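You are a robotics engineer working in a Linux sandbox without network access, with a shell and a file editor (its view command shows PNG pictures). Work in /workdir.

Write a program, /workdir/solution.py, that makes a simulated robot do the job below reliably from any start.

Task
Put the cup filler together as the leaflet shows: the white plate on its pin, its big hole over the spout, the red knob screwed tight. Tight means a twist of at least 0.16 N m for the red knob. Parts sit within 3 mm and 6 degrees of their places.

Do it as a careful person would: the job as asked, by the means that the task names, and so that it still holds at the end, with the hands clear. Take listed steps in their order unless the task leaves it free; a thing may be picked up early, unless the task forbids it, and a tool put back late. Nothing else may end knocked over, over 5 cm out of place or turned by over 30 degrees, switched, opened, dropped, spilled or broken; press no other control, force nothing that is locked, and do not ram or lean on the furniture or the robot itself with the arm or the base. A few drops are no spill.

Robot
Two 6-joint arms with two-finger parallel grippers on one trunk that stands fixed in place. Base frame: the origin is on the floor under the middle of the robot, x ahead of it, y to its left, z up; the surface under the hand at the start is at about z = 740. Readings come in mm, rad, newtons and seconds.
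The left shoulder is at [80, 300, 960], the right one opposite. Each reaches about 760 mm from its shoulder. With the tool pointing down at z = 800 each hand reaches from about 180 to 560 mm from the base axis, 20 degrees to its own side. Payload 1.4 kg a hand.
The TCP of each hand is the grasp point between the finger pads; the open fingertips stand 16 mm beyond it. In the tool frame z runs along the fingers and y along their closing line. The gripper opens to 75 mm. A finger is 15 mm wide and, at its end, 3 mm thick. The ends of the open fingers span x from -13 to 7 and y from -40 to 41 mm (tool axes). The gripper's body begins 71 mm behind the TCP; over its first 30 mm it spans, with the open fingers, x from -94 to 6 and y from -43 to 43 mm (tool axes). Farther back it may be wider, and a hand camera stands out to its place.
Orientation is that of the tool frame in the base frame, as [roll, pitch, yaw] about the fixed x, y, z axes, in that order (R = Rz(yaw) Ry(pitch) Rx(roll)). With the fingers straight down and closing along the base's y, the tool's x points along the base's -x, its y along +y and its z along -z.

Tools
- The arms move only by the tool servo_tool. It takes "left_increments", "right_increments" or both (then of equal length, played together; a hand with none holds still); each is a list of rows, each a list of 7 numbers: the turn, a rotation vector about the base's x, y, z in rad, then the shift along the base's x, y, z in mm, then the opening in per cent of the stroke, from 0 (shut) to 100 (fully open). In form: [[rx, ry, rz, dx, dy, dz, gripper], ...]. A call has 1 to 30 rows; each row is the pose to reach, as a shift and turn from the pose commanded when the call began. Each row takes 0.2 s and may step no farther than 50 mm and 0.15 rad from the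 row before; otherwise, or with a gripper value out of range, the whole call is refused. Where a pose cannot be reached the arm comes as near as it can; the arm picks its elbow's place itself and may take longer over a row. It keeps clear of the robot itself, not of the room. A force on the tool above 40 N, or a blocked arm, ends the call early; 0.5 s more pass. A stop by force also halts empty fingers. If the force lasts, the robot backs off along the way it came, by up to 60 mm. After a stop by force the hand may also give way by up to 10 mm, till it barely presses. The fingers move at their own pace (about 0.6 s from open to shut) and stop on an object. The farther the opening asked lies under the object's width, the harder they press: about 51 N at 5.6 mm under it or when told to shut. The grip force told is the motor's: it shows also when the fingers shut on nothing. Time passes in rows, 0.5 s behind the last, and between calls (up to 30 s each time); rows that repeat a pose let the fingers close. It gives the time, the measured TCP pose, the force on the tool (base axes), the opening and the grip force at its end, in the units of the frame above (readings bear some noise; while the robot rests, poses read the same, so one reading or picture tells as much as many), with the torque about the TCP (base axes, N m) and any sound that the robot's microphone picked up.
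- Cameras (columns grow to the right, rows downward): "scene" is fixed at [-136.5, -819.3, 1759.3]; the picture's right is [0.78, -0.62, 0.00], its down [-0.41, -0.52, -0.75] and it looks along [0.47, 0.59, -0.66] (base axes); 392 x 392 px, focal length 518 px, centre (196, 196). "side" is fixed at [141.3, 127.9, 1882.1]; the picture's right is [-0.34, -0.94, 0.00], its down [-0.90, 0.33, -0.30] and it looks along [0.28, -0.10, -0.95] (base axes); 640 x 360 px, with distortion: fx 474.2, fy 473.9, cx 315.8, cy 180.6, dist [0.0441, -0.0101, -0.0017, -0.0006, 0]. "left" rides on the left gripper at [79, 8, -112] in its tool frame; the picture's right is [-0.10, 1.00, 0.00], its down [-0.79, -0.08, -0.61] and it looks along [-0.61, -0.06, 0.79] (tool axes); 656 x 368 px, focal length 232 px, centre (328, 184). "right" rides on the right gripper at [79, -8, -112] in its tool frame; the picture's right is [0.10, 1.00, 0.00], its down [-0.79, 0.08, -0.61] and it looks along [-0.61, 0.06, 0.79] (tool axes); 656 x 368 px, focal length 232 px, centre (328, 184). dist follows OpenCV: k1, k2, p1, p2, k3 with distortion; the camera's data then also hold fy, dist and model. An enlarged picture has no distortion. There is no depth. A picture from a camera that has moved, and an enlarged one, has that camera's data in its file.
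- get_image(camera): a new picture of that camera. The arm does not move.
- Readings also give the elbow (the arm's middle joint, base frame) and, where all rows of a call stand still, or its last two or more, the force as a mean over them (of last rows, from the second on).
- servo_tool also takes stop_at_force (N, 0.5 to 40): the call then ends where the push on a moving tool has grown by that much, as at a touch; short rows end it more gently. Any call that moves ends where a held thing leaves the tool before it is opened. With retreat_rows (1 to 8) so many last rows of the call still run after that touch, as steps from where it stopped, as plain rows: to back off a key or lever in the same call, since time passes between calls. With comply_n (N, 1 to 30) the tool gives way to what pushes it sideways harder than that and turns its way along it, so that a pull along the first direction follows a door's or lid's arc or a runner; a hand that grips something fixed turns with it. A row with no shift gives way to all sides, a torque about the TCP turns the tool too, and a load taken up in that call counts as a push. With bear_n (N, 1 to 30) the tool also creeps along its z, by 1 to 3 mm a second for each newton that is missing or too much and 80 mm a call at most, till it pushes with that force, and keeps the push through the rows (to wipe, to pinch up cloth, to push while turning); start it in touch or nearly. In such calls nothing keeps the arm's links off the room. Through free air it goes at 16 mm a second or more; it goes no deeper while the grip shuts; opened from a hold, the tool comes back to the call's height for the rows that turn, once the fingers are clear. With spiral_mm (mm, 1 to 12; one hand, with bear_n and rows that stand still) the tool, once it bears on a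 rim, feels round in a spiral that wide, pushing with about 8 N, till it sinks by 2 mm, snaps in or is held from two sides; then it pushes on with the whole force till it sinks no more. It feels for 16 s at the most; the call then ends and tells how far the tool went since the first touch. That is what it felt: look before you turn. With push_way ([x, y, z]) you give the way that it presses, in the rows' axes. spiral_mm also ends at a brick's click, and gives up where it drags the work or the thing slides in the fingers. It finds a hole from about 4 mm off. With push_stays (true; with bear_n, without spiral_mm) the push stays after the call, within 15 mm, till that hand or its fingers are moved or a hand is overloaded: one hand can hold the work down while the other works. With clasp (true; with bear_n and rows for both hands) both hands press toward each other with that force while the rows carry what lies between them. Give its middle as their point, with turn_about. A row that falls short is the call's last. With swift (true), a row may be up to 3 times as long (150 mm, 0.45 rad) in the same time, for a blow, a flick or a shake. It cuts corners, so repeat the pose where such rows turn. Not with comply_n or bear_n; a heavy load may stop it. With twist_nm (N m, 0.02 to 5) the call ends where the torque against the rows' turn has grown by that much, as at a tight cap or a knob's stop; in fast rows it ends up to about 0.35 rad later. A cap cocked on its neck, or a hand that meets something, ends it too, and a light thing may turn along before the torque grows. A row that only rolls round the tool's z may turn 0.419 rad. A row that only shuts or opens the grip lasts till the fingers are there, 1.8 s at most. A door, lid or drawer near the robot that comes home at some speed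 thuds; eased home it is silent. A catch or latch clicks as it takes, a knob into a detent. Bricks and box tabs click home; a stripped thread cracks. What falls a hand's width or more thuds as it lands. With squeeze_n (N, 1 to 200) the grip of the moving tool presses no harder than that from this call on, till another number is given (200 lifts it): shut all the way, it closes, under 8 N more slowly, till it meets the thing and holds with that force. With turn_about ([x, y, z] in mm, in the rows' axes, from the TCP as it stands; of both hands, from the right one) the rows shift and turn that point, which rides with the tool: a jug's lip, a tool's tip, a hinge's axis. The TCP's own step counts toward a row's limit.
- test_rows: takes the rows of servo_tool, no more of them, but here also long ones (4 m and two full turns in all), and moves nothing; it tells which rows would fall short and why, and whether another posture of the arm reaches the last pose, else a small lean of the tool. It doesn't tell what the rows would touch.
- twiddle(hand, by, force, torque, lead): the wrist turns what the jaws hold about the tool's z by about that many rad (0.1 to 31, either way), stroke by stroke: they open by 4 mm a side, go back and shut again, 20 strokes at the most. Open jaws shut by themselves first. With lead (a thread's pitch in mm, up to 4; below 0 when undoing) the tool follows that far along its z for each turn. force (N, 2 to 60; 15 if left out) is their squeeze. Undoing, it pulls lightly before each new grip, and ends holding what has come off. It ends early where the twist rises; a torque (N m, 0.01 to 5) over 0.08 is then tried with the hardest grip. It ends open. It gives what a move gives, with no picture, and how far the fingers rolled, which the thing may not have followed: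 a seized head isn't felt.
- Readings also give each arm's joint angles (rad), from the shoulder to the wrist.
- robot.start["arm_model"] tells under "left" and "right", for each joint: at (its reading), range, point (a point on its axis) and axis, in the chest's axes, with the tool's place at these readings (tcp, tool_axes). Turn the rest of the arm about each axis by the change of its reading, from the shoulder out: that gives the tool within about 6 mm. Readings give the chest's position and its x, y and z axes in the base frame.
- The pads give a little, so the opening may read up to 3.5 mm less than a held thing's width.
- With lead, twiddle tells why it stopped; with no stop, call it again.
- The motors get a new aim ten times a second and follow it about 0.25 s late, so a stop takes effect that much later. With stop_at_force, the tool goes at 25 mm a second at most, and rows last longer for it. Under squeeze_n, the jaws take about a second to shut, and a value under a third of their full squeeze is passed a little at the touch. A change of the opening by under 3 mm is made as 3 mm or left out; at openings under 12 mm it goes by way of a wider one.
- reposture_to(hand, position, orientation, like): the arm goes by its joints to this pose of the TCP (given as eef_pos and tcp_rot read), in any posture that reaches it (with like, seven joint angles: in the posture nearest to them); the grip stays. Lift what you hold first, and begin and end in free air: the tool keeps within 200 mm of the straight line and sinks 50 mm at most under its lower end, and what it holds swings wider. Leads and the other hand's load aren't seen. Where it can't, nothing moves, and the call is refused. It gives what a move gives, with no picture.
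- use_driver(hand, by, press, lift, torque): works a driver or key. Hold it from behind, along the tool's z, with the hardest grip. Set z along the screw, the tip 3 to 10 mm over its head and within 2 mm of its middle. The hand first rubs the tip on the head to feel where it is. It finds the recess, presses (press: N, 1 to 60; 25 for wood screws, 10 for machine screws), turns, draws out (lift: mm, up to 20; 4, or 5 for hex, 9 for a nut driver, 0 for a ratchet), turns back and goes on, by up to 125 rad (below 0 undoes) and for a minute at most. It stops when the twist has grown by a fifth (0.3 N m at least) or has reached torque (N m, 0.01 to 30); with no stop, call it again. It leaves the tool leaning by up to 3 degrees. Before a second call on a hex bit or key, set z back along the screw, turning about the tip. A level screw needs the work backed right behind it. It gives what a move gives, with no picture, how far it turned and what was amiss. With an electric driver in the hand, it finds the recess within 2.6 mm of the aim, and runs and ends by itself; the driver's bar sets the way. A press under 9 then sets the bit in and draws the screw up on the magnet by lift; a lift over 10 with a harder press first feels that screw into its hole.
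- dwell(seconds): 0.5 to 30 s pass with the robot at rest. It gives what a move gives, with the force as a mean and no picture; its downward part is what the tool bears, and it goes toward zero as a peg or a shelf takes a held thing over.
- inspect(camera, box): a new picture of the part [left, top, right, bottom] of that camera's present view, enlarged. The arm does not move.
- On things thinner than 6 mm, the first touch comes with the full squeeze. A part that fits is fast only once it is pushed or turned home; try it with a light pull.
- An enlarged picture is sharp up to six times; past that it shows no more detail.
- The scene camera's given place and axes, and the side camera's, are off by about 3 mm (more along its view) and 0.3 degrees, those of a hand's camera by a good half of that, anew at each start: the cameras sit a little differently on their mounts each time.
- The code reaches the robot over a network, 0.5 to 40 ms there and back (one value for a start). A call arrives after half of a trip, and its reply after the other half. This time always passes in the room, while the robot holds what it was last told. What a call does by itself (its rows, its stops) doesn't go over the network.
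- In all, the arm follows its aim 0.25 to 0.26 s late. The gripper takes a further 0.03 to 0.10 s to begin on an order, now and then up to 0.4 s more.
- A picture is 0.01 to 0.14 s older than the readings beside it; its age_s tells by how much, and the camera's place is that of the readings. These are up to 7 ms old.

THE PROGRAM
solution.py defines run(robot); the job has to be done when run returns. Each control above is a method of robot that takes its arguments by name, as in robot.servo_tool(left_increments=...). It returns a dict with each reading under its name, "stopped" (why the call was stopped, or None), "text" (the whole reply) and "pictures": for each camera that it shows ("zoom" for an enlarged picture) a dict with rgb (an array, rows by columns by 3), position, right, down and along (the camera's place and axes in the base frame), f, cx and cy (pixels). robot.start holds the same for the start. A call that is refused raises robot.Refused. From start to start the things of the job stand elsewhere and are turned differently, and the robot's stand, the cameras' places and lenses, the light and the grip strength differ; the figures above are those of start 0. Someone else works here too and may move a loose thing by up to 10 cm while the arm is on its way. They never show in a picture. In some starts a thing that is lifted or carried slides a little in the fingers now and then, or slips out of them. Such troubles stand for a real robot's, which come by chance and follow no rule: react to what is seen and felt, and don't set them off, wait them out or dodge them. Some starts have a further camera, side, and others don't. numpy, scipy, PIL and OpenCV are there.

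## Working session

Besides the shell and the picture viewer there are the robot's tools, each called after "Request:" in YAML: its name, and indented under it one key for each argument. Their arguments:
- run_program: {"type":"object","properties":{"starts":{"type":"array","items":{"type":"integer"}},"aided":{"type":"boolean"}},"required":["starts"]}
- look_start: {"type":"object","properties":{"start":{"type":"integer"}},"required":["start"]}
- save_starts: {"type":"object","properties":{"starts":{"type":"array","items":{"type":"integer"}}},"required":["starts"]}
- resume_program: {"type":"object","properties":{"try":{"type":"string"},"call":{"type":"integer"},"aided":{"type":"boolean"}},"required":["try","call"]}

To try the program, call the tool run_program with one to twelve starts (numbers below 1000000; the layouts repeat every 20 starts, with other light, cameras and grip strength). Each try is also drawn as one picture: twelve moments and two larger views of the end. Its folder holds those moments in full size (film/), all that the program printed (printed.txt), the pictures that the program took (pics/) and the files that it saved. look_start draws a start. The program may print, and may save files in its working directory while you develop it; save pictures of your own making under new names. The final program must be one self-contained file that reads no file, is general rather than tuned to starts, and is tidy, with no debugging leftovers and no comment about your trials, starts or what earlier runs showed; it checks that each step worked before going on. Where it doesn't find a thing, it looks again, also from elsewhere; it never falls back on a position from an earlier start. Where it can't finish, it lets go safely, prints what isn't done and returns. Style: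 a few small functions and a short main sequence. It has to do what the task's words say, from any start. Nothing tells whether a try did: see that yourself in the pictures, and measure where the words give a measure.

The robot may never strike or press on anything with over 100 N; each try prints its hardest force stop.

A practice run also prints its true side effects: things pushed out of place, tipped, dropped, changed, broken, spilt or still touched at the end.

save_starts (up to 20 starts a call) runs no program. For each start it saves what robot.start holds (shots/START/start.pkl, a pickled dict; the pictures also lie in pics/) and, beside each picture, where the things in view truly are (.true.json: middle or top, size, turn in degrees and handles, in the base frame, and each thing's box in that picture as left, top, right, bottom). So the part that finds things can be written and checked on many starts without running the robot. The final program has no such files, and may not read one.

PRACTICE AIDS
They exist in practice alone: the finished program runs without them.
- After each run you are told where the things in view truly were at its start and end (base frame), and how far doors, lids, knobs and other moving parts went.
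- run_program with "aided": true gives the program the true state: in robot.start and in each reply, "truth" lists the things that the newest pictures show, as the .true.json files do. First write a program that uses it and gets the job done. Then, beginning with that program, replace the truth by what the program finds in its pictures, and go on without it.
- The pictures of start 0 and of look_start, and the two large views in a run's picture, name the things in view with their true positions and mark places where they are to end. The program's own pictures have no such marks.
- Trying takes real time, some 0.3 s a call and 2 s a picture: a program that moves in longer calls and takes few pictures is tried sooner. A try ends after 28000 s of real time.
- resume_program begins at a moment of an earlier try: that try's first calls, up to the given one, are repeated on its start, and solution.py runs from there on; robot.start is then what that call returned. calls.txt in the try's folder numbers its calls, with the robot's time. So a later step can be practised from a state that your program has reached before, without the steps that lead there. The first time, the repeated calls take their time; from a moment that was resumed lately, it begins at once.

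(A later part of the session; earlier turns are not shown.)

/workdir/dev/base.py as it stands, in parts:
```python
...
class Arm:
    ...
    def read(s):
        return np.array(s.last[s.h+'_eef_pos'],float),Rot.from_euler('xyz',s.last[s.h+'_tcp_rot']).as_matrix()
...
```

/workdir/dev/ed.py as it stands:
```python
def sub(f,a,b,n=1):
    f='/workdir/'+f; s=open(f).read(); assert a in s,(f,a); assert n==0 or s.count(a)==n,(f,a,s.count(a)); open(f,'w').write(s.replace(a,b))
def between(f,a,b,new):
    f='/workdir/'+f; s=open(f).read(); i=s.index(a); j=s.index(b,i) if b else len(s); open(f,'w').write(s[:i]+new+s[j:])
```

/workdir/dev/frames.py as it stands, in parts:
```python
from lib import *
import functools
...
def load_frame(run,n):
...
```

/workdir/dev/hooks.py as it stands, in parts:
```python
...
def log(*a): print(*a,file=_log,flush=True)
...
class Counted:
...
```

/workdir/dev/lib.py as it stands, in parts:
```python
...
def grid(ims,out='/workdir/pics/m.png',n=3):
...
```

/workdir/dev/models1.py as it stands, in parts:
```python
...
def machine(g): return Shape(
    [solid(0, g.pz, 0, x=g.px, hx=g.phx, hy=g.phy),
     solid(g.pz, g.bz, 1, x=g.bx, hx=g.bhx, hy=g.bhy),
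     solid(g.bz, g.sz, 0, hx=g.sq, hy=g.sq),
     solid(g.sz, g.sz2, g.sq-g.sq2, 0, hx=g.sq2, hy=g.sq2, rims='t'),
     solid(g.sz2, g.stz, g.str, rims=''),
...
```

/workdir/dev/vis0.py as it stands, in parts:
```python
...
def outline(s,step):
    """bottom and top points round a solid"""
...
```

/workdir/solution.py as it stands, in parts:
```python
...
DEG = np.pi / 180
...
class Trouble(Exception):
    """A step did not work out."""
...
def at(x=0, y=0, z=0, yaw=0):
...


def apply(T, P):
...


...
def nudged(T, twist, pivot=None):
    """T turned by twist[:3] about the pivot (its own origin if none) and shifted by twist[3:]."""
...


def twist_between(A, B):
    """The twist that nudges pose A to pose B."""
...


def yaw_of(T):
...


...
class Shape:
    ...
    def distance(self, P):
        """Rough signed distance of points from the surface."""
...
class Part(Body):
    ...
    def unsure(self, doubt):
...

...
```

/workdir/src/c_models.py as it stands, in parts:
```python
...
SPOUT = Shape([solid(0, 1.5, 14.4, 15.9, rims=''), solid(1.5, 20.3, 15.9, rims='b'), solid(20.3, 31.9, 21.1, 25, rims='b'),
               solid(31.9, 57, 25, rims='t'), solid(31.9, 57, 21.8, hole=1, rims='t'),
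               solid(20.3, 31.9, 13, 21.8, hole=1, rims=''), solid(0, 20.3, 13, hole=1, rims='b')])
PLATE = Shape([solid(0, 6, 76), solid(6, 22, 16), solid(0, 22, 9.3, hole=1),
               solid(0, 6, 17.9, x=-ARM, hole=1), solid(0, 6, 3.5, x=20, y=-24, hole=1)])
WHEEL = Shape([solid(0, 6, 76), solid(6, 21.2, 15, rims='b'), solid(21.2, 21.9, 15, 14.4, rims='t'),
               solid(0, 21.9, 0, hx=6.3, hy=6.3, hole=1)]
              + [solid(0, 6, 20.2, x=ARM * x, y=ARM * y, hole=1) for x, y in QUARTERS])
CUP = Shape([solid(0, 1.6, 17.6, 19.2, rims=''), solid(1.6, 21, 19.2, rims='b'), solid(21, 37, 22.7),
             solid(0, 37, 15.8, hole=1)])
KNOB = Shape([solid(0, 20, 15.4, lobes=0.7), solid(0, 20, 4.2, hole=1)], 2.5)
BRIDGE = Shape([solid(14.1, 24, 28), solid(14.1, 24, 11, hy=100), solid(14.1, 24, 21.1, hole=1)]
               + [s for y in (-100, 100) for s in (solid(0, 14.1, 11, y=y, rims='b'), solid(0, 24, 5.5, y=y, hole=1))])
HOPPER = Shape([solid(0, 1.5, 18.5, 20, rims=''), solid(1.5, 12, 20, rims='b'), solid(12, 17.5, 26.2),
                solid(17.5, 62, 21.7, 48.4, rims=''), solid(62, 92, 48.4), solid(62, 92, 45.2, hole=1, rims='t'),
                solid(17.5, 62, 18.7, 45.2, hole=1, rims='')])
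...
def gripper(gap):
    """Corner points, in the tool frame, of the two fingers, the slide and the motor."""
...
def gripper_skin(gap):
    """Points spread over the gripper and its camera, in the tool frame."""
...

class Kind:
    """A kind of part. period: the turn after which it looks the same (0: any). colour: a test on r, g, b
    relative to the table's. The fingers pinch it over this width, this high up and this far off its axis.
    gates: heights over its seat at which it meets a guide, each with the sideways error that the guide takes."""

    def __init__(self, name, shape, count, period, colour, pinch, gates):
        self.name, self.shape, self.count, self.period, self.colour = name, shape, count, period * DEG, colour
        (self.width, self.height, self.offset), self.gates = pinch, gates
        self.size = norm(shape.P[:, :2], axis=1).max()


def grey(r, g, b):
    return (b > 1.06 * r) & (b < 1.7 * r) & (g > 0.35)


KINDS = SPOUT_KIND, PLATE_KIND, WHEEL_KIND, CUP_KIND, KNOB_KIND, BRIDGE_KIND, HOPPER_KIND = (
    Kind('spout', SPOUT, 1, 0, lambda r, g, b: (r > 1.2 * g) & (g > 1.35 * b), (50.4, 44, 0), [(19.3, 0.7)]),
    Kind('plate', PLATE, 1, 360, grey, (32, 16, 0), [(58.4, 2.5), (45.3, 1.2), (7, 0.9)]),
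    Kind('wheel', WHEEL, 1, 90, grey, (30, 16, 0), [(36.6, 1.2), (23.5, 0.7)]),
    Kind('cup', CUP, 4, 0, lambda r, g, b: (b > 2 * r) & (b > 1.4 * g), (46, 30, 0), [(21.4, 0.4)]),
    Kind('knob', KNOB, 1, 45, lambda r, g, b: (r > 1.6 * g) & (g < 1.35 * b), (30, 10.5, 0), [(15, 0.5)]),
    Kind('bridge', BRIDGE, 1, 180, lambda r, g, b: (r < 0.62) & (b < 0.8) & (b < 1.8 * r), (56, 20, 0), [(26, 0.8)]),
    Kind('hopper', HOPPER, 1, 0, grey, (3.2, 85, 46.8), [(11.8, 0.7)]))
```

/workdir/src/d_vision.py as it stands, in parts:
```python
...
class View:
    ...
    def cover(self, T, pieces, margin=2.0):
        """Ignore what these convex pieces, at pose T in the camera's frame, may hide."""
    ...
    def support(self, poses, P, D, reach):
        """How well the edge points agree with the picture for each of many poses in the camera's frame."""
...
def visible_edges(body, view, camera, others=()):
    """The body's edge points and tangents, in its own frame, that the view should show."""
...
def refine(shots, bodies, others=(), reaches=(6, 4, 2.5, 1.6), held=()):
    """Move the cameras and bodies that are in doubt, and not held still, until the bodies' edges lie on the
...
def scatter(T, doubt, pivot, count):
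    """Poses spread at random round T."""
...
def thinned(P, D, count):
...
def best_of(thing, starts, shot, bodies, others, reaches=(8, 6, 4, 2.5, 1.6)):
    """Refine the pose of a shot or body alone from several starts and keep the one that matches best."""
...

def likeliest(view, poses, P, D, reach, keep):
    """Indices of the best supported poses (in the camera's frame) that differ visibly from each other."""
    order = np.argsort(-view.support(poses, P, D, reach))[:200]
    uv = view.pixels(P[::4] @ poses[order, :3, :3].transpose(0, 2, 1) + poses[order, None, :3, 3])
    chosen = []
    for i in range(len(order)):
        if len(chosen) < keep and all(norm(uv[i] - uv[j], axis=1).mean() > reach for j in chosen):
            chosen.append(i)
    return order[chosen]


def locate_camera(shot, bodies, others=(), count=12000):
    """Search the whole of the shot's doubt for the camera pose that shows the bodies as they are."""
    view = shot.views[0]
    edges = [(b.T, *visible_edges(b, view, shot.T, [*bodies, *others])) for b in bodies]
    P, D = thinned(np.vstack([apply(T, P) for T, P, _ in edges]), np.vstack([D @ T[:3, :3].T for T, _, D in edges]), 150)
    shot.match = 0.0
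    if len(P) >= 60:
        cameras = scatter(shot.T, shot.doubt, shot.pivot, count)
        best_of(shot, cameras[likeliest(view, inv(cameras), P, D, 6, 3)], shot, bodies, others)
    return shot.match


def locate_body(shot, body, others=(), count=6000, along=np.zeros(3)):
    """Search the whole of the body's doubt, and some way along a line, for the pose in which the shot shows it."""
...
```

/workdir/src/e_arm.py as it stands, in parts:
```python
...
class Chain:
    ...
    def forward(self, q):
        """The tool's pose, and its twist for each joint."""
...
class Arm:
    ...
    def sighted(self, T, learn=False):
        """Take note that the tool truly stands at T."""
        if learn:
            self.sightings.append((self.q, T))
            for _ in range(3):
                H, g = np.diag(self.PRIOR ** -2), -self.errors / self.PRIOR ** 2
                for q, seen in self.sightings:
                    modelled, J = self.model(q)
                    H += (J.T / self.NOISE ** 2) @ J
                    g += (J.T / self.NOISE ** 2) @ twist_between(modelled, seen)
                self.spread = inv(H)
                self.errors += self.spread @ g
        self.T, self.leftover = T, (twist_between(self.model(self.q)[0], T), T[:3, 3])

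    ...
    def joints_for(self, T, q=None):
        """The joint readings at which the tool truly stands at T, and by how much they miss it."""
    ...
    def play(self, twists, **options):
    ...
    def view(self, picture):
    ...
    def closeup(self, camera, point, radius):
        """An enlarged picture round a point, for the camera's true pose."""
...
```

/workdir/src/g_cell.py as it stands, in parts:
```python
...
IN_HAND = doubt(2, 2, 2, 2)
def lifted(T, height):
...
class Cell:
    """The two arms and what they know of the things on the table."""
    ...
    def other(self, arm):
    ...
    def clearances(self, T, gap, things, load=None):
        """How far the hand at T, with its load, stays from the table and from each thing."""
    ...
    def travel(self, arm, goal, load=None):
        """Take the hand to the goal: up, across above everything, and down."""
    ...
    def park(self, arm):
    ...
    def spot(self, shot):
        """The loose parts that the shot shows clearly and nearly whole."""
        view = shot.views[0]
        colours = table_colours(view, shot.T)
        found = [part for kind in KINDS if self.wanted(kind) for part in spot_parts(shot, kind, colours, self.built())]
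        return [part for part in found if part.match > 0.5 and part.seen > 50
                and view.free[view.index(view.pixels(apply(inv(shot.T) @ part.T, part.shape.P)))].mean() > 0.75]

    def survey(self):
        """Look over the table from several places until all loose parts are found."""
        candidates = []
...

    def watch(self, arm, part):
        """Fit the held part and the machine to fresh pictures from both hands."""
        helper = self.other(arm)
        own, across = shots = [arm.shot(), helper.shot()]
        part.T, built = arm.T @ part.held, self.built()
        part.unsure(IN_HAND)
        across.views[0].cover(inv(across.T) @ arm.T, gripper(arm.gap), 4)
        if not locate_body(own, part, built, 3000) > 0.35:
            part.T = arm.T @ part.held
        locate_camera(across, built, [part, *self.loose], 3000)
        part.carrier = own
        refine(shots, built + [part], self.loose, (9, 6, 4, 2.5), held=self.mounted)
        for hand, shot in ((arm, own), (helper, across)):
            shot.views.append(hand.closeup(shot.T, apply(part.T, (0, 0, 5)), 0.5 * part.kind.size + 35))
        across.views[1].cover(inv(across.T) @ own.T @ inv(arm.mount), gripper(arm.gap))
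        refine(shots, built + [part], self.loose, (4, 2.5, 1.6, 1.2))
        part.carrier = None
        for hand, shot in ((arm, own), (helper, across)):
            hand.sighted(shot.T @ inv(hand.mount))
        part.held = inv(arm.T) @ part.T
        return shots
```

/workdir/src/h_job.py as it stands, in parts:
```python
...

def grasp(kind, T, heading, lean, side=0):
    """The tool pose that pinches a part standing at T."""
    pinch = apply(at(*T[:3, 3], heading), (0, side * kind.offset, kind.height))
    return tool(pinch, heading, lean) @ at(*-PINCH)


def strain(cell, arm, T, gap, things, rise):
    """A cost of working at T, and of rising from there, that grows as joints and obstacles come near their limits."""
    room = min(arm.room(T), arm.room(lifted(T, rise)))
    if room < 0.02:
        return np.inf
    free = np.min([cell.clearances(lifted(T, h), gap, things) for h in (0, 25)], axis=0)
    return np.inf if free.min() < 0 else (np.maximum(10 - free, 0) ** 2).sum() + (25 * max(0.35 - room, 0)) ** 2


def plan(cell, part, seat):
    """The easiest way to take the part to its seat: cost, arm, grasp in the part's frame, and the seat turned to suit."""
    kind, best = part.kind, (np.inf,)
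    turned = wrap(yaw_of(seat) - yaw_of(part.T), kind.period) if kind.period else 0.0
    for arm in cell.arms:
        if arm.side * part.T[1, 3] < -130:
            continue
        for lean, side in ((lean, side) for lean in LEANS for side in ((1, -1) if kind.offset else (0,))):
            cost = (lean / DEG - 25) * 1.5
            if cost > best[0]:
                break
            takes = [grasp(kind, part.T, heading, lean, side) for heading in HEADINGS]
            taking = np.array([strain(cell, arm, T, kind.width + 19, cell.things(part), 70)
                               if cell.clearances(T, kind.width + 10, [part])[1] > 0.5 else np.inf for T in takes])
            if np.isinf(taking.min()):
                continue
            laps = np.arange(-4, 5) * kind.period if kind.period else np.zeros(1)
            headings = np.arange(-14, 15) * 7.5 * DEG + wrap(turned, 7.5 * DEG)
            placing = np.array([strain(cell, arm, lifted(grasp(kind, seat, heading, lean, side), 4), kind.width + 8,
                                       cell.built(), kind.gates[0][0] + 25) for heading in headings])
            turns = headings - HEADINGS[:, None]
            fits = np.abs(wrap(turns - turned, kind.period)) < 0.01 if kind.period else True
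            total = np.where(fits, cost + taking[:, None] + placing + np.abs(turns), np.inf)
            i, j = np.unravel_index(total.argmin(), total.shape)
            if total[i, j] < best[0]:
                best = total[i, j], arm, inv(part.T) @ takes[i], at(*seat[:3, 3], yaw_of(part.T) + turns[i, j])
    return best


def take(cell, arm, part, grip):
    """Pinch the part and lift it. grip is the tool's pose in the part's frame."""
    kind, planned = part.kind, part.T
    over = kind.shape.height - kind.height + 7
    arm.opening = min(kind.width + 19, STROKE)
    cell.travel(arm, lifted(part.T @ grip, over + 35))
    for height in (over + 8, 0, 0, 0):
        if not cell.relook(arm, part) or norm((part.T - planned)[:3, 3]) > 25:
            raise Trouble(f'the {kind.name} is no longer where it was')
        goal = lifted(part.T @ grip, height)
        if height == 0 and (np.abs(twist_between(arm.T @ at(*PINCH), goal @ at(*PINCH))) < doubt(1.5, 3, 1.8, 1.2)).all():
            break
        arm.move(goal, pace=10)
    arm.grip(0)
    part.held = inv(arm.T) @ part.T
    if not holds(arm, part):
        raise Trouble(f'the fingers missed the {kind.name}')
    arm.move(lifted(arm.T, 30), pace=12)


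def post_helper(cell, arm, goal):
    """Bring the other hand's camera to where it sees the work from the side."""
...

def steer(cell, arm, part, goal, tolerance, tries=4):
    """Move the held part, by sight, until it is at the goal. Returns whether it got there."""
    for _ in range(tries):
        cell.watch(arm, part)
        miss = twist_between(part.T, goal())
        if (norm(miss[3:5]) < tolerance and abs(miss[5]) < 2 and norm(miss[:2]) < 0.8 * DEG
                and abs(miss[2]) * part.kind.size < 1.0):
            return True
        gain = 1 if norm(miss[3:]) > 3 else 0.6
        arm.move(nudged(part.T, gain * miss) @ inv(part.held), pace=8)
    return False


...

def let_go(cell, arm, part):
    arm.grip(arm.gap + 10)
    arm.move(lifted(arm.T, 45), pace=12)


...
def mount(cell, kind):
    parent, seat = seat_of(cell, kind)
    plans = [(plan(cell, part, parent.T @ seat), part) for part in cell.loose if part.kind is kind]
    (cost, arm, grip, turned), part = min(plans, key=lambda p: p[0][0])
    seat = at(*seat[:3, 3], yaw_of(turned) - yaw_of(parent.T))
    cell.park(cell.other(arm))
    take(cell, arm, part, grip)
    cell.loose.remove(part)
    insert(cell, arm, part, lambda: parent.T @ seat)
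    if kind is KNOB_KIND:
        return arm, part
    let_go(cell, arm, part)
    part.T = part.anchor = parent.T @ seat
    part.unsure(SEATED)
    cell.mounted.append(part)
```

```bash
cd /workdir; cat > /tmp/e.py <<'E'
import sys; sys.path.insert(0,'/workdir/dev')
from ed import *
between('src/c_models.py','class Kind:',None,'''class Kind:
    """A kind of part. period: the turn after which it looks the same (0: any). colour: a test on r, g, b
    relative to the table's. The fingers pinch it over this width at this spot (ahead, aside, up).
    gates: the heights over its seat at which it meets a guide."""

    def __init__(self, name, shape, count, period, colour, width, spot, gates):
        self.name, self.shape, self.count, self.period, self.colour = name, shape, count, period * DEG, colour
        self.width, self.spot, self.gates = width, np.array(spot, float), gates
        self.size = norm(shape.P[:, :2], axis=1).max()


def grey(r, g, b):
    return (b > 1.06 * r) & (b < 1.7 * r) & (g > 0.35)


KINDS = SPOUT_KIND, PLATE_KIND, WHEEL_KIND, CUP_KIND, KNOB_KIND, BRIDGE_KIND, HOPPER_KIND = (
    Kind('spout', SPOUT, 1, 0, lambda r, g, b: (r > 1.2 * g) & (g > 1.35 * b), 50, (0, 0, 44), [20.3]),
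    Kind('plate', PLATE, 1, 360, grey, 32, (0, 0, 16), [56.8, 43.8, 5.7]),
    Kind('wheel', WHEEL, 1, 90, grey, 30, (0, 0, 16), [34.8, 21.8]),
    Kind('cup', CUP, 4, 0, lambda r, g, b: (b > 2 * r) & (b > 1.4 * g), 45.4, (0, 0, 30), [21]),
    Kind('knob', KNOB, 1, 45, lambda r, g, b: (r > 1.6 * g) & (g < 1.35 * b), 30, (0, 0, 11.5), [12.9]),
    Kind('bridge', BRIDGE, 1, 180, lambda r, g, b: (r < 0.62) & (b < 0.8) & (b < 1.8 * r), 56, (0, 0, 20), [26]),
    Kind('hopper', HOPPER, 1, 0, grey, 4.5, (6, 46.3, 85), [12]))
''')
sub('src/h_job.py','(0, side * kind.offset, kind.height))','kind.spot * (1, side, 1))')
sub('src/h_job.py','def grasp(kind, T, heading, lean, side=0)','def grasp(kind, T, heading, lean, side=1)')
sub('src/h_job.py','((1, -1) if kind.offset else (0,))','((1, -1) if kind.spot[1] else (1,))')
sub('src/h_job.py','if cell.clearances(T, kind.width + 10, [part])[1] > 0.5 else','if straddles(part, T) else')
sub('src/h_job.py','def strain(','''def straddles(part, T):
    """Whether the half open fingers at T stay clear of the part."""
    return part.shape.distance(apply(inv(part.T) @ T, gripper_skin(part.kind.width + 10))).min() > 1.2


def strain(''')
sub('src/h_job.py','kind.gates[0][0] + 25','kind.gates[0] + 25')
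sub('src/h_job.py','            laps = np.arange(-4, 5) * kind.period if kind.period else np.zeros(1)\n','')
sub('src/h_job.py','kind.shape.height - kind.height + 7','kind.shape.height - kind.spot[2] + 7')
between('src/h_job.py','def steer(','def let_go','''def steer(cell, arm, part, goal, tolerance=0.7, tries=5):
    """Move the held part, by sight, until it is at the goal. Returns whether it got there."""
    for count in range(tries + 1):
        miss = twist_between(part.T, goal())
        if (norm(miss[3:5]) < tolerance and abs(miss[5]) < 2.5 and norm(miss[:2]) < 1.0 * DEG
                and abs(miss[2]) * part.kind.size < 1.2):
            return True
        if count < tries:
            gain = 1 if norm(miss[3:]) > 3 else 0.6
            arm.move(nudged(part.T, gain * miss) @ inv(part.held), pace=8)
            cell.watch(arm, part)
    return False


def lower(cell, arm, part, seat, height):
    """Lower the held part to a height over its seat. Returns the height that it truly gets to."""
    arm.move(lifted(seat(), height) @ inv(part.held), pace=3)
    cell.watch(arm, part)
    return part.T[2, 3] - seat()[2, 3]


def carry(cell, arm, part, seat):
    """Bring the held part over its seat, under the eyes of both hands."""
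    post_helper(cell, arm, lifted(seat(), part.kind.gates[0]))
    cell.travel(arm, lifted(seat(), part.kind.gates[0] + 15) @ inv(part.held), part)
    cell.watch(arm, part)


def insert(cell, arm, part, seat):
    """Lower the held part through its guides onto its seat, backing off where it sticks."""
    for gate in part.kind.gates:
        for _ in range(5):
            steer(cell, arm, part, lambda: lifted(seat(), gate + 4))
            if lower(cell, arm, part, seat, max(gate - 6, 0)) < gate - 2.8:
                break
        else:
            raise Trouble(f'the {part.kind.name} does not go into its guide')
    for _ in range(3):
        if part.T[2, 3] - seat()[2, 3] < 1.5 or lower(cell, arm, part, seat, 0) < 1.5:
            return
    if part.T[2, 3] - seat()[2, 3] > 4:
        raise Trouble(f'the {part.kind.name} sticks above its seat')


''')
sub('src/h_job.py','''    insert(cell, arm, part, lambda: parent.T @ seat)
    if kind is KNOB_KIND:
        return arm, part
''','''    carry(cell, arm, part, lambda: parent.T @ seat)
    if kind is KNOB_KIND:
        return arm, part, lambda: parent.T @ seat
    insert(cell, arm, part, lambda: parent.T @ seat)
''')
between('src/g_cell.py','    def watch(',None,'''    def watch(self, arm, part):
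        """Fit the held part and the machine to fresh pictures from both hands."""
        helper, built = self.other(arm), self.built()
        own, across = shots = [arm.shot(), helper.shot()]
        across.views[0].cover(inv(across.T) @ arm.T, gripper(arm.gap), 4)
        for spread in (1, 3):
            part.T = arm.T @ part.held
            part.unsure(IN_HAND * spread)
            if locate_body(own, part, built, 3000 * spread ** 2) > 0.5:
                break
        part.unsure(IN_HAND)
        locate_camera(across, built, [part, *self.loose], 3000)
        place_hand(own, across, part, built, self.loose)
        for hand, shot in ((arm, own), (helper, across)):
            shot.views.append(hand.closeup(shot.T, apply(part.T, (0, 0, 5)), 0.5 * part.kind.size + 35))
        across.views[1].cover(inv(across.T) @ own.T @ inv(arm.mount), gripper(arm.gap))
        part.carrier = own
        refine(shots, built + [part], self.loose, (4, 2.5, 1.6, 1.2))
        part.carrier = None
        for hand, shot in ((arm, own), (helper, across)):
            hand.sighted(shot.T @ inv(hand.mount), learn=shot.match > 0.55 and shot.seen > 400)
        part.held = inv(arm.T) @ part.T
        return shots
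''')
s=open('/workdir/src/d_vision.py').read()
s=s.replace('''    view = shot.views[0]
    edges = [(b.T, *visible_edges(b, view, shot.T, [*bodies, *others])) for b in bodies]
    P, D = thinned(np.vstack([apply(T, P) for T, P, _ in edges]), np.vstack([D @ T[:3, :3].T for T, _, D in edges]), 150)
    shot.match = 0.0
    if len(P) >= 60:
        cameras = scatter(shot.T, shot.doubt, shot.pivot, count)
        best_of(shot, cameras[likeliest(view, inv(cameras), P, D, 6, 3)], shot, bodies, others)
''','''    P, D = outline(shot, bodies, others)
    shot.match = 0.0
    if len(P) >= 60:
        cameras = scatter(shot.T, shot.doubt, shot.pivot, count)
        best_of(shot, cameras[likeliest(shot.views[0], inv(cameras), P, D, 6, 3)], shot, bodies, others)
''').replace('def locate_camera(','''def outline(shot, bodies, others):
    """Some of the bodies' edge points and tangents that the shot should show, in the base frame."""
    edges = [(b.T, *visible_edges(b, shot.views[0], shot.T, [*bodies, *others])) for b in bodies]
    return thinned(np.vstack([apply(T, P) for T, P, _ in edges]), np.vstack([D @ T[:3, :3].T for T, _, D in edges]), 150)


def locate_camera(''')
s=s.replace('''def likeliest(view, poses, P, D, reach, keep):''','''def likeliest(view, poses, P, D, reach, keep, bonus=0):''').replace('np.argsort(-view.support(poses, P, D, reach))','np.argsort(-view.support(poses, P, D, reach) - bonus)')
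s+='''


def place_hand(own, across, part, bodies, others):
    """Find where a camera and the part that it carries stand, by its own view of the bodies and another of the part."""
    part.carrier, camera, carried, results = own, own.T, part.T, []
    for spread in (0, 1, 2.5):
        own.T, part.T, moves = camera, carried, np.eye(4)[None]
        P, D = outline(own, bodies, [part])
        if spread and len(P) > 20:
            moves, seen = scatter(moves[0], own.doubt * spread, own.pivot, 20000), outline(across, [part], bodies)
            bonus = 0.5 * across.views[0].support(inv(across.T) @ moves, *seen, 4) if len(seen[0]) > 10 else 0
            moves = moves[likeliest(own.views[0], inv(moves @ camera), P, D, 8, 3, bonus)]
        for move in moves:
            own.T, part.T = move @ camera, move @ carried
            refine([own, across], bodies + [part], others, (9, 6, 4, 2.5), held=bodies + [across])
            results.append((own.match + part.match, own.T, part.T))
        if max(r[0] for r in results) > 1.35:
            break
    _, own.T, part.T = max(results, key=lambda r: r[0])
    part.carrier = None
'''
open('/workdir/src/d_vision.py','w').write(s)
sub('src/e_arm.py','''        if learn:
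            self.sightings.append((self.q, T))''','''        if learn:
            self.sightings = [s for s in self.sightings if norm(s[0] - self.q) > 0.2] + [(self.q, T)]''')
E
python3 /tmp/e.py; cat > dev/x4.py <<'E'
def truth(arm,name='knob'):
    return [(t['centre'],t['yaw'],t['tilt']) for t in arm.reply.get('truth',[]) if name in t['name']]
def stroke(arm,axis,angle,down=0,step=0.13,**k):
    n=int(np.ceil(abs(angle)/step)); T0=arm.T; rows=[]; q=arm.q
    for t in list(np.arange(1,n+1)/n)+[1,1]:
        q=arm.joints_for(nudged(T0,np.r_[0,0,angle*t,0,0,-down*t],axis),q)[0]
        rows.append(twist_between(arm.read,arm.chain.forward(q)[0]))
    return arm.play(rows,**k)
def run(robot):
    cell=Cell(Counted(robot))
    try:
        cell.survey()
        part=next(p for p in cell.loose if p.kind is KNOB_KIND); arm=cell.arms[0]; cell.park(cell.arms[1])
        h=np.arctan2(part.T[1,3]-300,part.T[0,3]-80); h=yaw_of(part.T)+np.round((h-yaw_of(part.T))/(45*DEG))*45*DEG
        grip=inv(part.T)@grasp(KNOB_KIND,part.T,h,35*DEG)
        take(cell,arm,part,grip); cell.loose.remove(part)
        S=cell.machine.T@at(z=148.9); S=at(*S[:3,3],yaw_of(part.T)+15*DEG-h); seat=lambda:S
        carry(cell,arm,part,seat)
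        steer(cell,arm,part,lambda:lifted(S,17),.5)
        log('LOW',lower(cell,arm,part,seat,9))
        for i in range(7):
            stroke(arm,part.T[:3,3],-90*DEG,.3); cell.watch(arm,part); log('TURN',i,part.T[2,3]-S[2,3],arm.reply.get('text','')[-1500:] if i==0 else '')
            arm.grip(42); stroke(arm,part.T[:3,3],90*DEG); r=robot.get_image(camera='right'); _calls[0]+=1
            log('TRUE',[t for t in r.get('truth',[]) if 'knob' in t['name']])
            arm.grip(0,squeeze_n=20); part.T=part.T; part.held=inv(arm.T)@part.T; cell.watch(arm,part)
        arm.grip(45); arm.move(lifted(arm.T,40))
    except Exception: log(traceback.format_exc()); print(traceback.format_exc()[-300:])
E
python3 build.py dev/hooks.py dev/x4.py; python3 -c "import ast;ast.parse(open('solution.py').read())"
```

```text
(no output)
```

Request:
run_program:
  starts: [0,2]
  aided: true

```text
start 0: the program ran to its end; ended at 189 s after 185 calls; force stops 0; side effects: none; picture: runs/010_start0/film.png
truly, at the start (base frame, mm): orange spout middle [453.0, 249.0, 768.0], turned -100.0 degrees; white slide plate middle [600.0, 279.0, 751.0], turned -81.0 degrees; cup wheel middle [559.0, -193.0, 751.0], turned -91.0 degrees; blue dosing cup middle [426.0, -93.0, 758.0], turned -121.0 degrees; blue dosing cup middle [433.0, -192.0, 758.0], turned -78.0 degrees; blue dosing cup middle [413.0, -316.0, 758.0], turned -74.0 degrees; blue dosing cup middle [503.0, -333.0, 758.0], turned -113.0 degrees; black bridge middle [549.0, 451.0, 752.0], turned 18.0 degrees; steel hopper middle [614.0, -349.0, 786.0], turned -81.0 degrees; red knob middle [353.0, 178.0, 750.0], turned -96.0 degrees; blue clamp frame middle [555.0, -540.0, 758.0], turned -90.0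 degrees; thumb nut middle [455.0, -580.0, 746.0], turned -90.0 degrees; frame rest middle [555.0, -540.0, 748.0], turned -90.0 degrees
truly, at the end (base frame, mm): orange spout middle [453.0, 249.0, 768.0], turned -100.0 degrees; white slide plate middle [600.0, 279.0, 751.0], turned -81.0 degrees; cup wheel middle [559.0, -193.0, 751.0], turned -91.0 degrees; blue dosing cup middle [426.0, -93.0, 758.0], turned -121.0 degrees; blue dosing cup middle [433.0, -192.0, 758.0], turned -78.0 degrees; blue dosing cup middle [413.0, -316.0, 758.0], turned -74.0 degrees; blue dosing cup middle [503.0, -333.0, 758.0], turned -113.0 degrees; black bridge middle [549.0, 451.0, 752.0], turned 18.0 degrees; steel hopper middle [614.0, -349.0, 786.0], turned -81.0 degrees; red knob middle [586.0, 113.0, 758.0], turned 169.0 degrees; cup filler leaflet middle [830.0, 141.0, 873.0], turned -86.0 degrees

start 2: the program ran to its end; ended at 192 s after 175 calls; force stops 0; side effects: none; picture: runs/010_start2/film.png
truly, at the start (base frame, mm): orange spout middle [396.0, 156.0, 768.0], turned -57.0 degrees; white slide plate middle [589.0, 257.0, 751.0], turned -95.0 degrees; cup wheel middle [589.0, -157.0, 751.0], turned -103.0 degrees; blue dosing cup middle [330.0, -86.0, 758.0], turned -109.0 degrees; blue dosing cup middle [411.0, -220.0, 758.0], turned -99.0 degrees; blue dosing cup middle [330.0, -289.0, 758.0], turned -91.0 degrees; blue dosing cup middle [422.0, -309.0, 758.0], turned -113.0 degrees; black bridge middle [525.0, 465.0, 752.0], turned -14.0 degrees; steel hopper middle [635.0, -348.0, 786.0], turned -58.0 degrees; red knob middle [408.0, 246.0, 750.0], turned -59.0 degrees; blue clamp frame middle [555.0, -540.0, 758.0],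 turned -90.0 degrees; thumb nut middle [455.0, -580.0, 746.0], turned -90.0 degrees; frame rest middle [555.0, -540.0, 748.0], turned -90.0 degrees; cup filler leaflet middle [806.0, 101.0, 873.0], turned -90.0 degrees
truly, at the end (base frame, mm): orange spout middle [396.0, 156.0, 768.0], turned -57.0 degrees; white slide plate middle [589.0, 257.0, 751.0], turned -95.0 degrees; cup wheel middle [589.0, -157.0, 751.0], turned -103.0 degrees; blue dosing cup middle [330.0, -86.0, 758.0], turned -109.0 degrees; blue dosing cup middle [411.0, -220.0, 758.0], turned -99.0 degrees; blue dosing cup middle [330.0, -289.0, 758.0], turned -91.0 degrees; blue dosing cup middle [422.0, -309.0, 758.0], turned -113.0 degrees; black bridge middle [525.0, 465.0, 752.0], turned -14.0 degrees; steel hopper middle [635.0, -348.0, 786.0], turned -58.0 degrees; red knob middle [379.0, 2.0, 750.0], turned -120.0 degrees; cup filler leaflet middle [806.0, 101.0, 873.0], turned -90.0 degrees
```

```bash
cd /workdir; cat > dev/sq.py <<'E'
import sys,re
for l in sys.stdin:
    l=re.sub(r' +',' ',l.rstrip()).replace('[ ','[').replace(' ]',']').replace("'",'').replace(',','')
    l=re.sub(r' at \[[^]]*\]','',l); l=re.sub(r'\.(?=[] ])','',l); l=l.replace('-0 ','0 ').replace('-0]','0]')
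    l=re.sub(r' \| arm w\[[^]]*\] d\[[^]]*\]','',l); l=re.sub(r' obs.*','',l); l=re.sub(r' size.*? yaw','yaw',l);l=re.sub(r' foot_top.*','',l)
    print(l[:int(sys.argv[1]) if len(sys.argv)>1 else 200])
E
for s in 0 2; do grep -A400 relook runs/010_start$s/log.txt | head -42 | tail -34| python3 dev/sq.py; echo; done
```

```text
 #52 l n3 by w[0 0 0] d[0 0 0] lag [0.7 0.4 0.1] F[0.1 -0.6 1.2] M[-0.02 -0.02 -0.01] gap 30.0
 #53 l n5 by w[0 0 0] d[-0.2 0.3 29.9] lag [-0.7 0 -1.3] F[1.0 0.5 -2.2] M[0.02 0.01 0.04] gap 30.0
 #54 r n2 by w[0 0 0] d[-2.3 -0.4 39.2] lag [-0.5 1 -1] F[-0.2 -1.0 -2.3] M[0.04 -0.05 0.07] gap 75.0
 #55 r n12 by w[16 -26.7 41.3] d[171.2 220.9 21.2] lag [-0.2 -2.8 2] F[0.2 0.1 0.1] M[-0.03 0.01 -0.05] gap 75.0
 #56 l n8 by w[-0.7 -1.2 0] d[-0.8 1.2 166.4] lag [0.1 -0.1 0.9] F[2.4 -1.5 -0.5] M[0.0 -0.03 0.05] gap 30.0
 #57 l n11 by w[-1.5 0.5 42.8] d[183.7 -140.1 -0.3] lag [2 -0.6 -0.2] F[-3.5 3.0 -2.1] M[-0.04 -0.02 0.0] gap 30.0
 #58 l n4 by w[0 0 0.2] d[-1.9 0.4 -19.8] lag [-0.9 0.9 -0.4] F[4.3 -2.5 -0.2] M[0.0 0.04 0.02] gap 30.0
 watch v005 m0.69/128 cams [0.68 0.69] OFF w[0.4 -0.3 20.6] d[6.7 11.3 24.6] slip w[0.1 -0.5 -4.4] d[4.1 4.7 -1.6]
 #63 l n4 by w[-0.5 0.5 4] d[-6.3 -11.9 -7.6] lag [3.7 6.6 5.7] F[-3.5 2.1 -1.6] M[0.03 0.01 -0.03] gap 30.0
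 watch v006 m0.71/137 cams [0.70 0.70] OFF w[-0.3 -0.6 19.7] d[4.3 5.6 23.3] slip w[-0.2 -0.2 -2.6] d[-0.3 -0.3 0.2]
 #68 l n4 by w[0.2 0.8 4.9] d[-3.5 -6.6 -6.6] lag [3.5 6.6 6.6] F[-3.8 2.5 -1.2] M[-0.01 -0.01 -0.01] gap 30.0
 watch v007 m0.71/147 cams [0.70 0.69] OFF w[-0.4 -0.5 17.7] d[3.6 5.2 23.6] slip w[0 0.1 -2] d[-0.7 -0.4 0.3]
 #73 l n4 by w[0.2 0.7 6.9] d[-2.5 -6.5 -7] lag [2.6 6.5 7] F[-2.5 3.5 -1.6] M[-0.04 0.03 -0.05] gap 30.0
 watch v008 m0.72/147 cams [0.70 0.68] OFF w[-0.4 -0.4 16.9] d[3.6 5.1 23.6] slip w[0 0 -0.8] d[0 0 0]
 #78 l n4 by w[0.2 0.7 7.7] d[-2.4 -6.5 -7] lag [2.4 6.5 7] F[-3.4 2.3 -0.7] M[0.01 -0.04 -0.06] gap 30.0
 watch v009 m0.71/146 cams [0.69 0.68] OFF w[-0.4 -0.5 16.8] d[3.8 5.2 23.6] slip w[0 0 -0.2] d[0.2 0.1 -0.1]
 #83 l n4 by w[0.1 0.8 7.9] d[-2.6 -6.6 -6.9] lag [2.6 6.5 6.8] F[-1.9 2.2 -0.9] M[0.0 0.0 -0.02] gap 30.0
 watch v010 m0.72/146 cams [0.70 0.68] OFF w[-0.4 -0.5 16.8] d[3.7 5.1 23.6] slip w[0 0 0] d[-0.1 0 0]
 #88 l n8 by w[0.2 0.8 7.8] d[-2.4 -6.6 -15] lag [2.4 6.6 15] F[-2.9 2.4 -1.8] M[0.01 0.01 0.0] gap 30.0
 watch v011 m0.72/146 cams [0.70 0.68] OFF w[-0.4 -0.5 16.9] d[3.6 5.1 23.5] slip w[0 0 0.1] d[-0.1 0 0]
LOW 23.541361374185726
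 #93 l n15 by w[2.4 -2.8 -90] d[1.7 17.7 0.8] lag [0.2 -0.2 0] F[-2.8 2.0 -1.4] M[0.0 -0.02 0.05] gap 30.0
 watch v012 m0.74/144 cams [0.50 0.69] OFF w[-1.8 -0.6 18.4] d[-0.5 9.3 24.4] slip w[0.2 0.3 1.1] d[-0.7 1.3 0.5]
TURN 0 24.436148801716968 time: 93.3
left_eef_pos: [525.6 52.4 940.1]
left_tcp_rot: [-3.129 0.644 2.087]
left_wrist_force: [-2.8 2.0 -1.4]
left_mean force: [-4.96 1.66 -1.49]
left_wrist_torque: [0.0 -0.02 0.05]
left_finger_gap: 30.0
left_gripper_force: 50.8
left_joint angles: [0.412 0.679 0.0 1.141 0.789 1.192 -0.543]
left_elbow: [229.9 226.0 1165.9]
right_eef_pos: [447.9 -54.2 1052.9]

 #50 r n12 by w[22.4 -25.2 38.9] d[155.4 211.4 1.9] lag [0.3 -2.2 -1] F[-1.9 -0.8 -1.6] M[-0.03 -0.03 0.01] gap 75.0
 #51 l n8 by w[-0.1 -1 0.1] d[2.7 -0.4 167.6] lag [1.1 0.3 0.9] F[0.0 0.6 -1.4] M[-0.01 -0.03 0.0] gap 28.7
 #52 l n11 by w[0.5 -0.5 11.9] d[117.5 -205 2.1] lag [-3 -1.5 -0.4] F[-3.2 1.7 -0.6] M[-0.02 0.0 -0.03] gap 28.7
 #53 l n4 by w[0.2 0.5 0.1] d[2.6 1.7 -19.7] lag [-1.3 0.2 -1.4] F[2.4 -3.0 1.0] M[0.04 0.07 -0.04] gap 28.7
 watch v004 m0.74/133 cams [0.70 0.70] OFF w[-0.3 -0.2 20.9] d[-0.2 0.9 24.8] slip w[-0.6 -0.1 1.6] d[0.3 1.7 -0.1]
 #58 l n3 by w[0.3 0.1 -1.3] d[0.1 -0.9 -7.9] lag [1 0.4 1.1] F[2.9 -1.2 0.5] M[0.02 -0.01 0.04] gap 28.7
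 watch v005 m0.74/135 cams [0.72 0.70] OFF w[-0.1 0 19.9] d[1.3 0.9 18.3] slip w[0.1 0 0] d[-0.2 0 0.1]
 #63 l n3 by w[0 0 -0.2] d[-0.8 -0.6 -0.8] lag [2.7 -1 1.2] F[-2.9 1.5 -0.8] M[0.0 -0.01 0.0] gap 28.7
 watch v006 m0.70/135 cams [0.71 0.69] OFF w[-0.1 -0.1 19.9] d[3.3 -0.3 19] slip w[0.1 0.1 0] d[0 0 0]
 #68 l n3 by w[0.1 0.1 -0.4] d[-3.4 0.3 -2] lag [-0.3 0.9 -2.4] F[3.6 -2.6 0.2] M[0.0 -0.01 -0.02] gap 28.7
 watch v007 m0.77/135 cams [0.73 0.71] OFF w[0.6 0.3 19.7] d[0.2 2.5 14.1] slip w[-0.1 0 0] d[-0.1 0 0]
 #73 l n3 by w[-0.5 -0.3 -0.1] d[-0.3 -2.3 3] lag [0.5 -0.2 0.1] F[0.0 1.0 -0.7] M[0.0 0.02 -0.02] gap 28.7
 watch v008 m0.75/136 cams [0.73 0.71] OFF w[-0.1 0 19.5] d[0.4 0 17.3] slip w[0 0.1 0.3] d[-0.3 -0.1 0.1]
 #78 l n5 by w[0.1 0 0] d[-0.5 0 -8.4] lag [0.2 1.3 2.1] F[0.2 -0.6 2.0] M[0.0 0.02 -0.01] gap 28.7
 watch v009 m0.75/136 cams [0.73 0.70] OFF w[-0.1 -0.3 19.4] d[-0.3 0.4 11.6] slip w[0 0 -0.1] d[0.1 0 0]
LOW 11.600935491587052
 #83 l n15 by w[-2.1 -2.2 -90] d[-0.8 5.9 1.8] lag [0.1 -1.1 -0.1] F[2.1 -0.3 1.4] M[0.04 0.02 0.01] gap 28.7
 watch v010 m0.66/132 cams [0.65 0.64] OFF w[-0.1 0.1 19.6] d[-3.6 1.8 11.8] slip w[0.2 0 -0.1] d[-0.1 0.5 0.1]
TURN 0 11.76535787293983 time: 92.0
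left_eef_pos: [526.5 45.8 920.1]
left_tcp_rot: [-3.098 0.628 1.927]
left_wrist_force: [2.1 -0.3 1.4]
left_mean force: [-4.75 1.45 -0.46]
left_wrist_torque: [0.04 0.02 0.01]
left_finger_gap: 28.7
left_gripper_force: 49.8
left_joint angles: [0.405 0.792 0.0 1.007 0.908 1.098 -0.719]
left_elbow: [251.1 218.2 1144.9]
right_eef_pos: [464.9 -77.0 1013.1]
right_tcp_rot: [3.096 0.725 -2.103]
right_wrist_force: [0.0 0.6 -0.1]
right_mean force: [-0.5 -0.01 -0.16]
right_wrist_torque: [-0.01 0.01 -0.02]
right_finger_gap: 75.0
```

```bash
cd /workdir; grep -A400 'TURN 0' runs/010_start2/log.txt | grep -v '^right_\|^left_' | head -30 | python3 dev/sq.py 260
```

```text
TURN 0 11.76535787293983 time: 92.0
left joints allow a turn about the tools z of: [1.222 -2.793]
chest position: [0.0 0.2 960.0]
chest axes: [[1.0 0.0 0.0] [0.0 1.0 0.0] [0.0 0.0 1.0]]
 #88 l n3 by w[0 0 0] d[0 0 0] lag [-0.2 0 -0.5] F[1.7 -0.3 0.6] M[0.04 -0.01 0.0] gap 41.6
 #89 l n15 by w[2 2.3 90] d[-0.7 -4.2 -2] lag [0 0.4 1.2] F[1.4 -0.6 0.9] M[0.0 0.03 -0.01] gap 41.6
TRUE [{name: red knob centre: [379.0 2.0 750.0]yaw: -120.0 tilt: 0
 #91 l n3 by w[0 0 0] d[0 0 0] lag [0.5 -0.1 -0.5] F[1.4 -0.9 0.2] M[0.03 0.02 -0.02] gap 0.0 {squeeze_n: 20}
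 watch v011 m0.22/304 cams [0.65 0.56] OFF w[5.7 6.1 21.3] d[-1.6 -13 4.4] slip w[6 6 1.8] d[0.4 -14.4 -6.7]
 #96 l n15 by w[-2.1 -2.2 -90] d[16 -10.4 2] lag [-0.2 1 0.6] F[1.1 -0.7 0.8] M[0.01 0.02 0.02] gap 0.0
 watch v012 m0.25/328 cams [0.54 0.55] OFF w[0 -13 19.1] d[-3.4 -6.1 -20.1] slip w[-5.9 -7.1 -3.4] d[-0.5 5.4 -25.1]
TURN 1 -20.056598641444907
 #101 l n3 by w[0 0 0] d[0 0 0] lag [0.4 0.5 -0.2] F[-4.7 0.9 -1.8] M[0.0 0.01 0.03] gap 41.4
 #102 l n15 by w[1.9 2.3 90] d[-12 16.1 -2.3] lag [-1 -2.1 0.9] F[-3.0 2.2 -1.0] M[-0.01 0.0 0.01] gap 41.4
TRUE [{name: red knob centre: [379.0 2.0 750.0]yaw: -120.0 tilt: 0
 #104 l n3 by w[0 0 0] d[0 0 0] lag [-0.2 0.5 -1.5] F[1.8 -1.0 0.6] M[0.03 -0.01 -0.01] gap 0.0 {squeeze_n: 20}
 watch v013 m0.30/332 cams [0.55 0.62] OFF w[2.5 -13.4 -11.1] d[-13.2 8.2 -22.9] slip w[-0.7 -1.4 14.8] d[-11.3 14.6 -3.6]
 #109 l n15 by w[-1 -1.8 -90] d[-15.2 -10.8 1.7] lag [0.8 1.1 0.8] F[-3.4 1.2 -0.7] M[0.02 0.0 0.04] gap 0.0
 watch v014 m0.26/302 cams [0.52 0.59] OFF w[-10.9 -3.1 -9.4] d[-12.4 6.3 -23.6] slip w[2 0.6 1.5] d[2.3 -3.6 -1]
TURN 2 -23.56697230702764
 #114 l n3 by w[0 0 0] d[0 0 0] lag [-4.9 -2.4 0.4] F[-7.3 3.3 -2.4] M[0.0 0.04 0.05] gap 41.6
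 #115 l n15 by w[2.2 2.3 90] d[22.5 2.2 -1.9] lag [4.8 1.3 -0.9] F[-3.1 2.1 -0.6] M[-0.01 -0.01 0.0] gap 41.6
TRUE [{name: red knob centre: [379.0 2.0 750.0]yaw: -120.0 tilt: 0
 #117 l n3 by w[0 0 0] d[0 0 0] lag [0.1 0.5 -1] F[1.6 -1.3 0.4] M[0.05 0.02 0.0] gap 0.0 {squeeze_n: 20}
 watch v015 m0.28/386 cams [0.65 0.58] OFF w[-1.9 4.8 -0.3] d[-19.3 17.3 -22.6] slip w[9.3 8.7 8.5] d[-9.1 11.8 1.5]
 #122 l n15 by w[-1.9 -2 -90] d[-46.3 -6.3 1.1] lag [-0.1 1 2] F[-3.8 0.9 -0.3] M[0.03 -0.02 -0.05] gap 0.0
 watch v016 m0.26/274 cams [0.53 0.61] OFF w[7.4 3.2 -1.3] d[-25.1 20.1 -11] slip w[2.6 1.5 -1.1] d[-3.2 0.5 9.7]
TURN 3 -11.026340570247385
 #127 l n3 by w[0 0 0] d[0 0 0] lag [-0.4 -0.5 -0.5] F[2.0 -1.2 -0.1] M[0.0 0.0 0.02] gap 42.2
 #128 l n15 by w[2.3 2.3 90] d[44.5 10.2 -1.5] lag [0 -0.5 0.3] F[6.5 -4.5 1.0] M[0.0 0.05 -0.01] gap 42.2
```

View /workdir/runs/010_start2/v009.jpg

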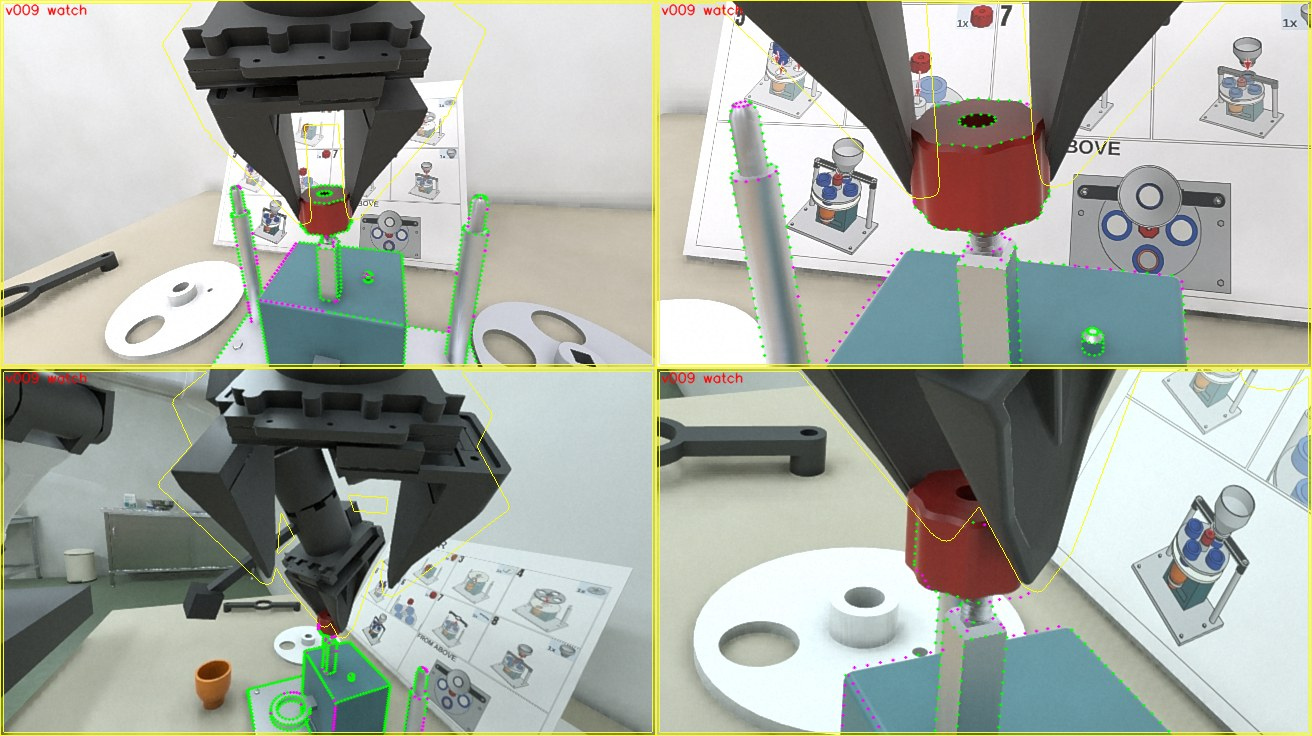

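View /workdir/runs/010_start0/v009.jpg

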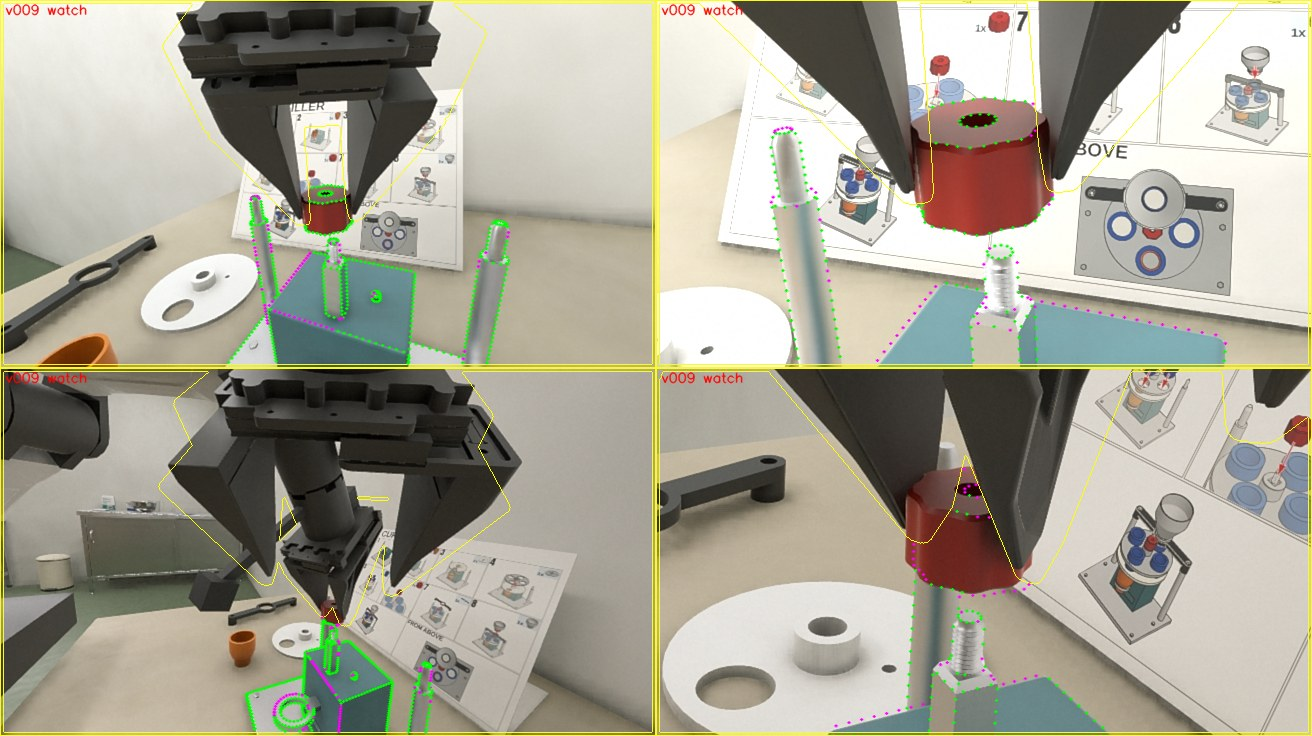

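```bash
cd /workdir; cat > solution.py <<'E'
def run(robot):
    f=lambda r:print([l for l in r['text'].split('\n') if not l.startswith(('left_','right_','chest'))],r['stopped'],r.get('left_eef_pos'),r.get('right_eef_pos'))
    f(robot.start)
    rows=[[0,0,0,-3,-6,-6,0]]*3
    f(robot.test_rows(left_increments=rows))
    f(robot.servo_tool(left_increments=rows))
    f(robot.servo_tool(right_increments=[[0,0,0,-10,-30,0,100]]*3))
    f(robot.servo_tool(left_increments=rows))
E
cd dev; python3 -c "
from frames import *
ims=[]
for run,n in (('010_start0',1),('010_start2',1),('010_start0',3),('010_start2',3)):
    d,sh=load_frame(run,n); ims+=[cv2.resize(sh[0].views[1].rgb[::-1,::-1][60:310,200:456],None,fx=2,fy=2,interpolation=cv2.INTER_CUBIC)]
grid(ims,n=4)
"
```

```text
(no output)
```

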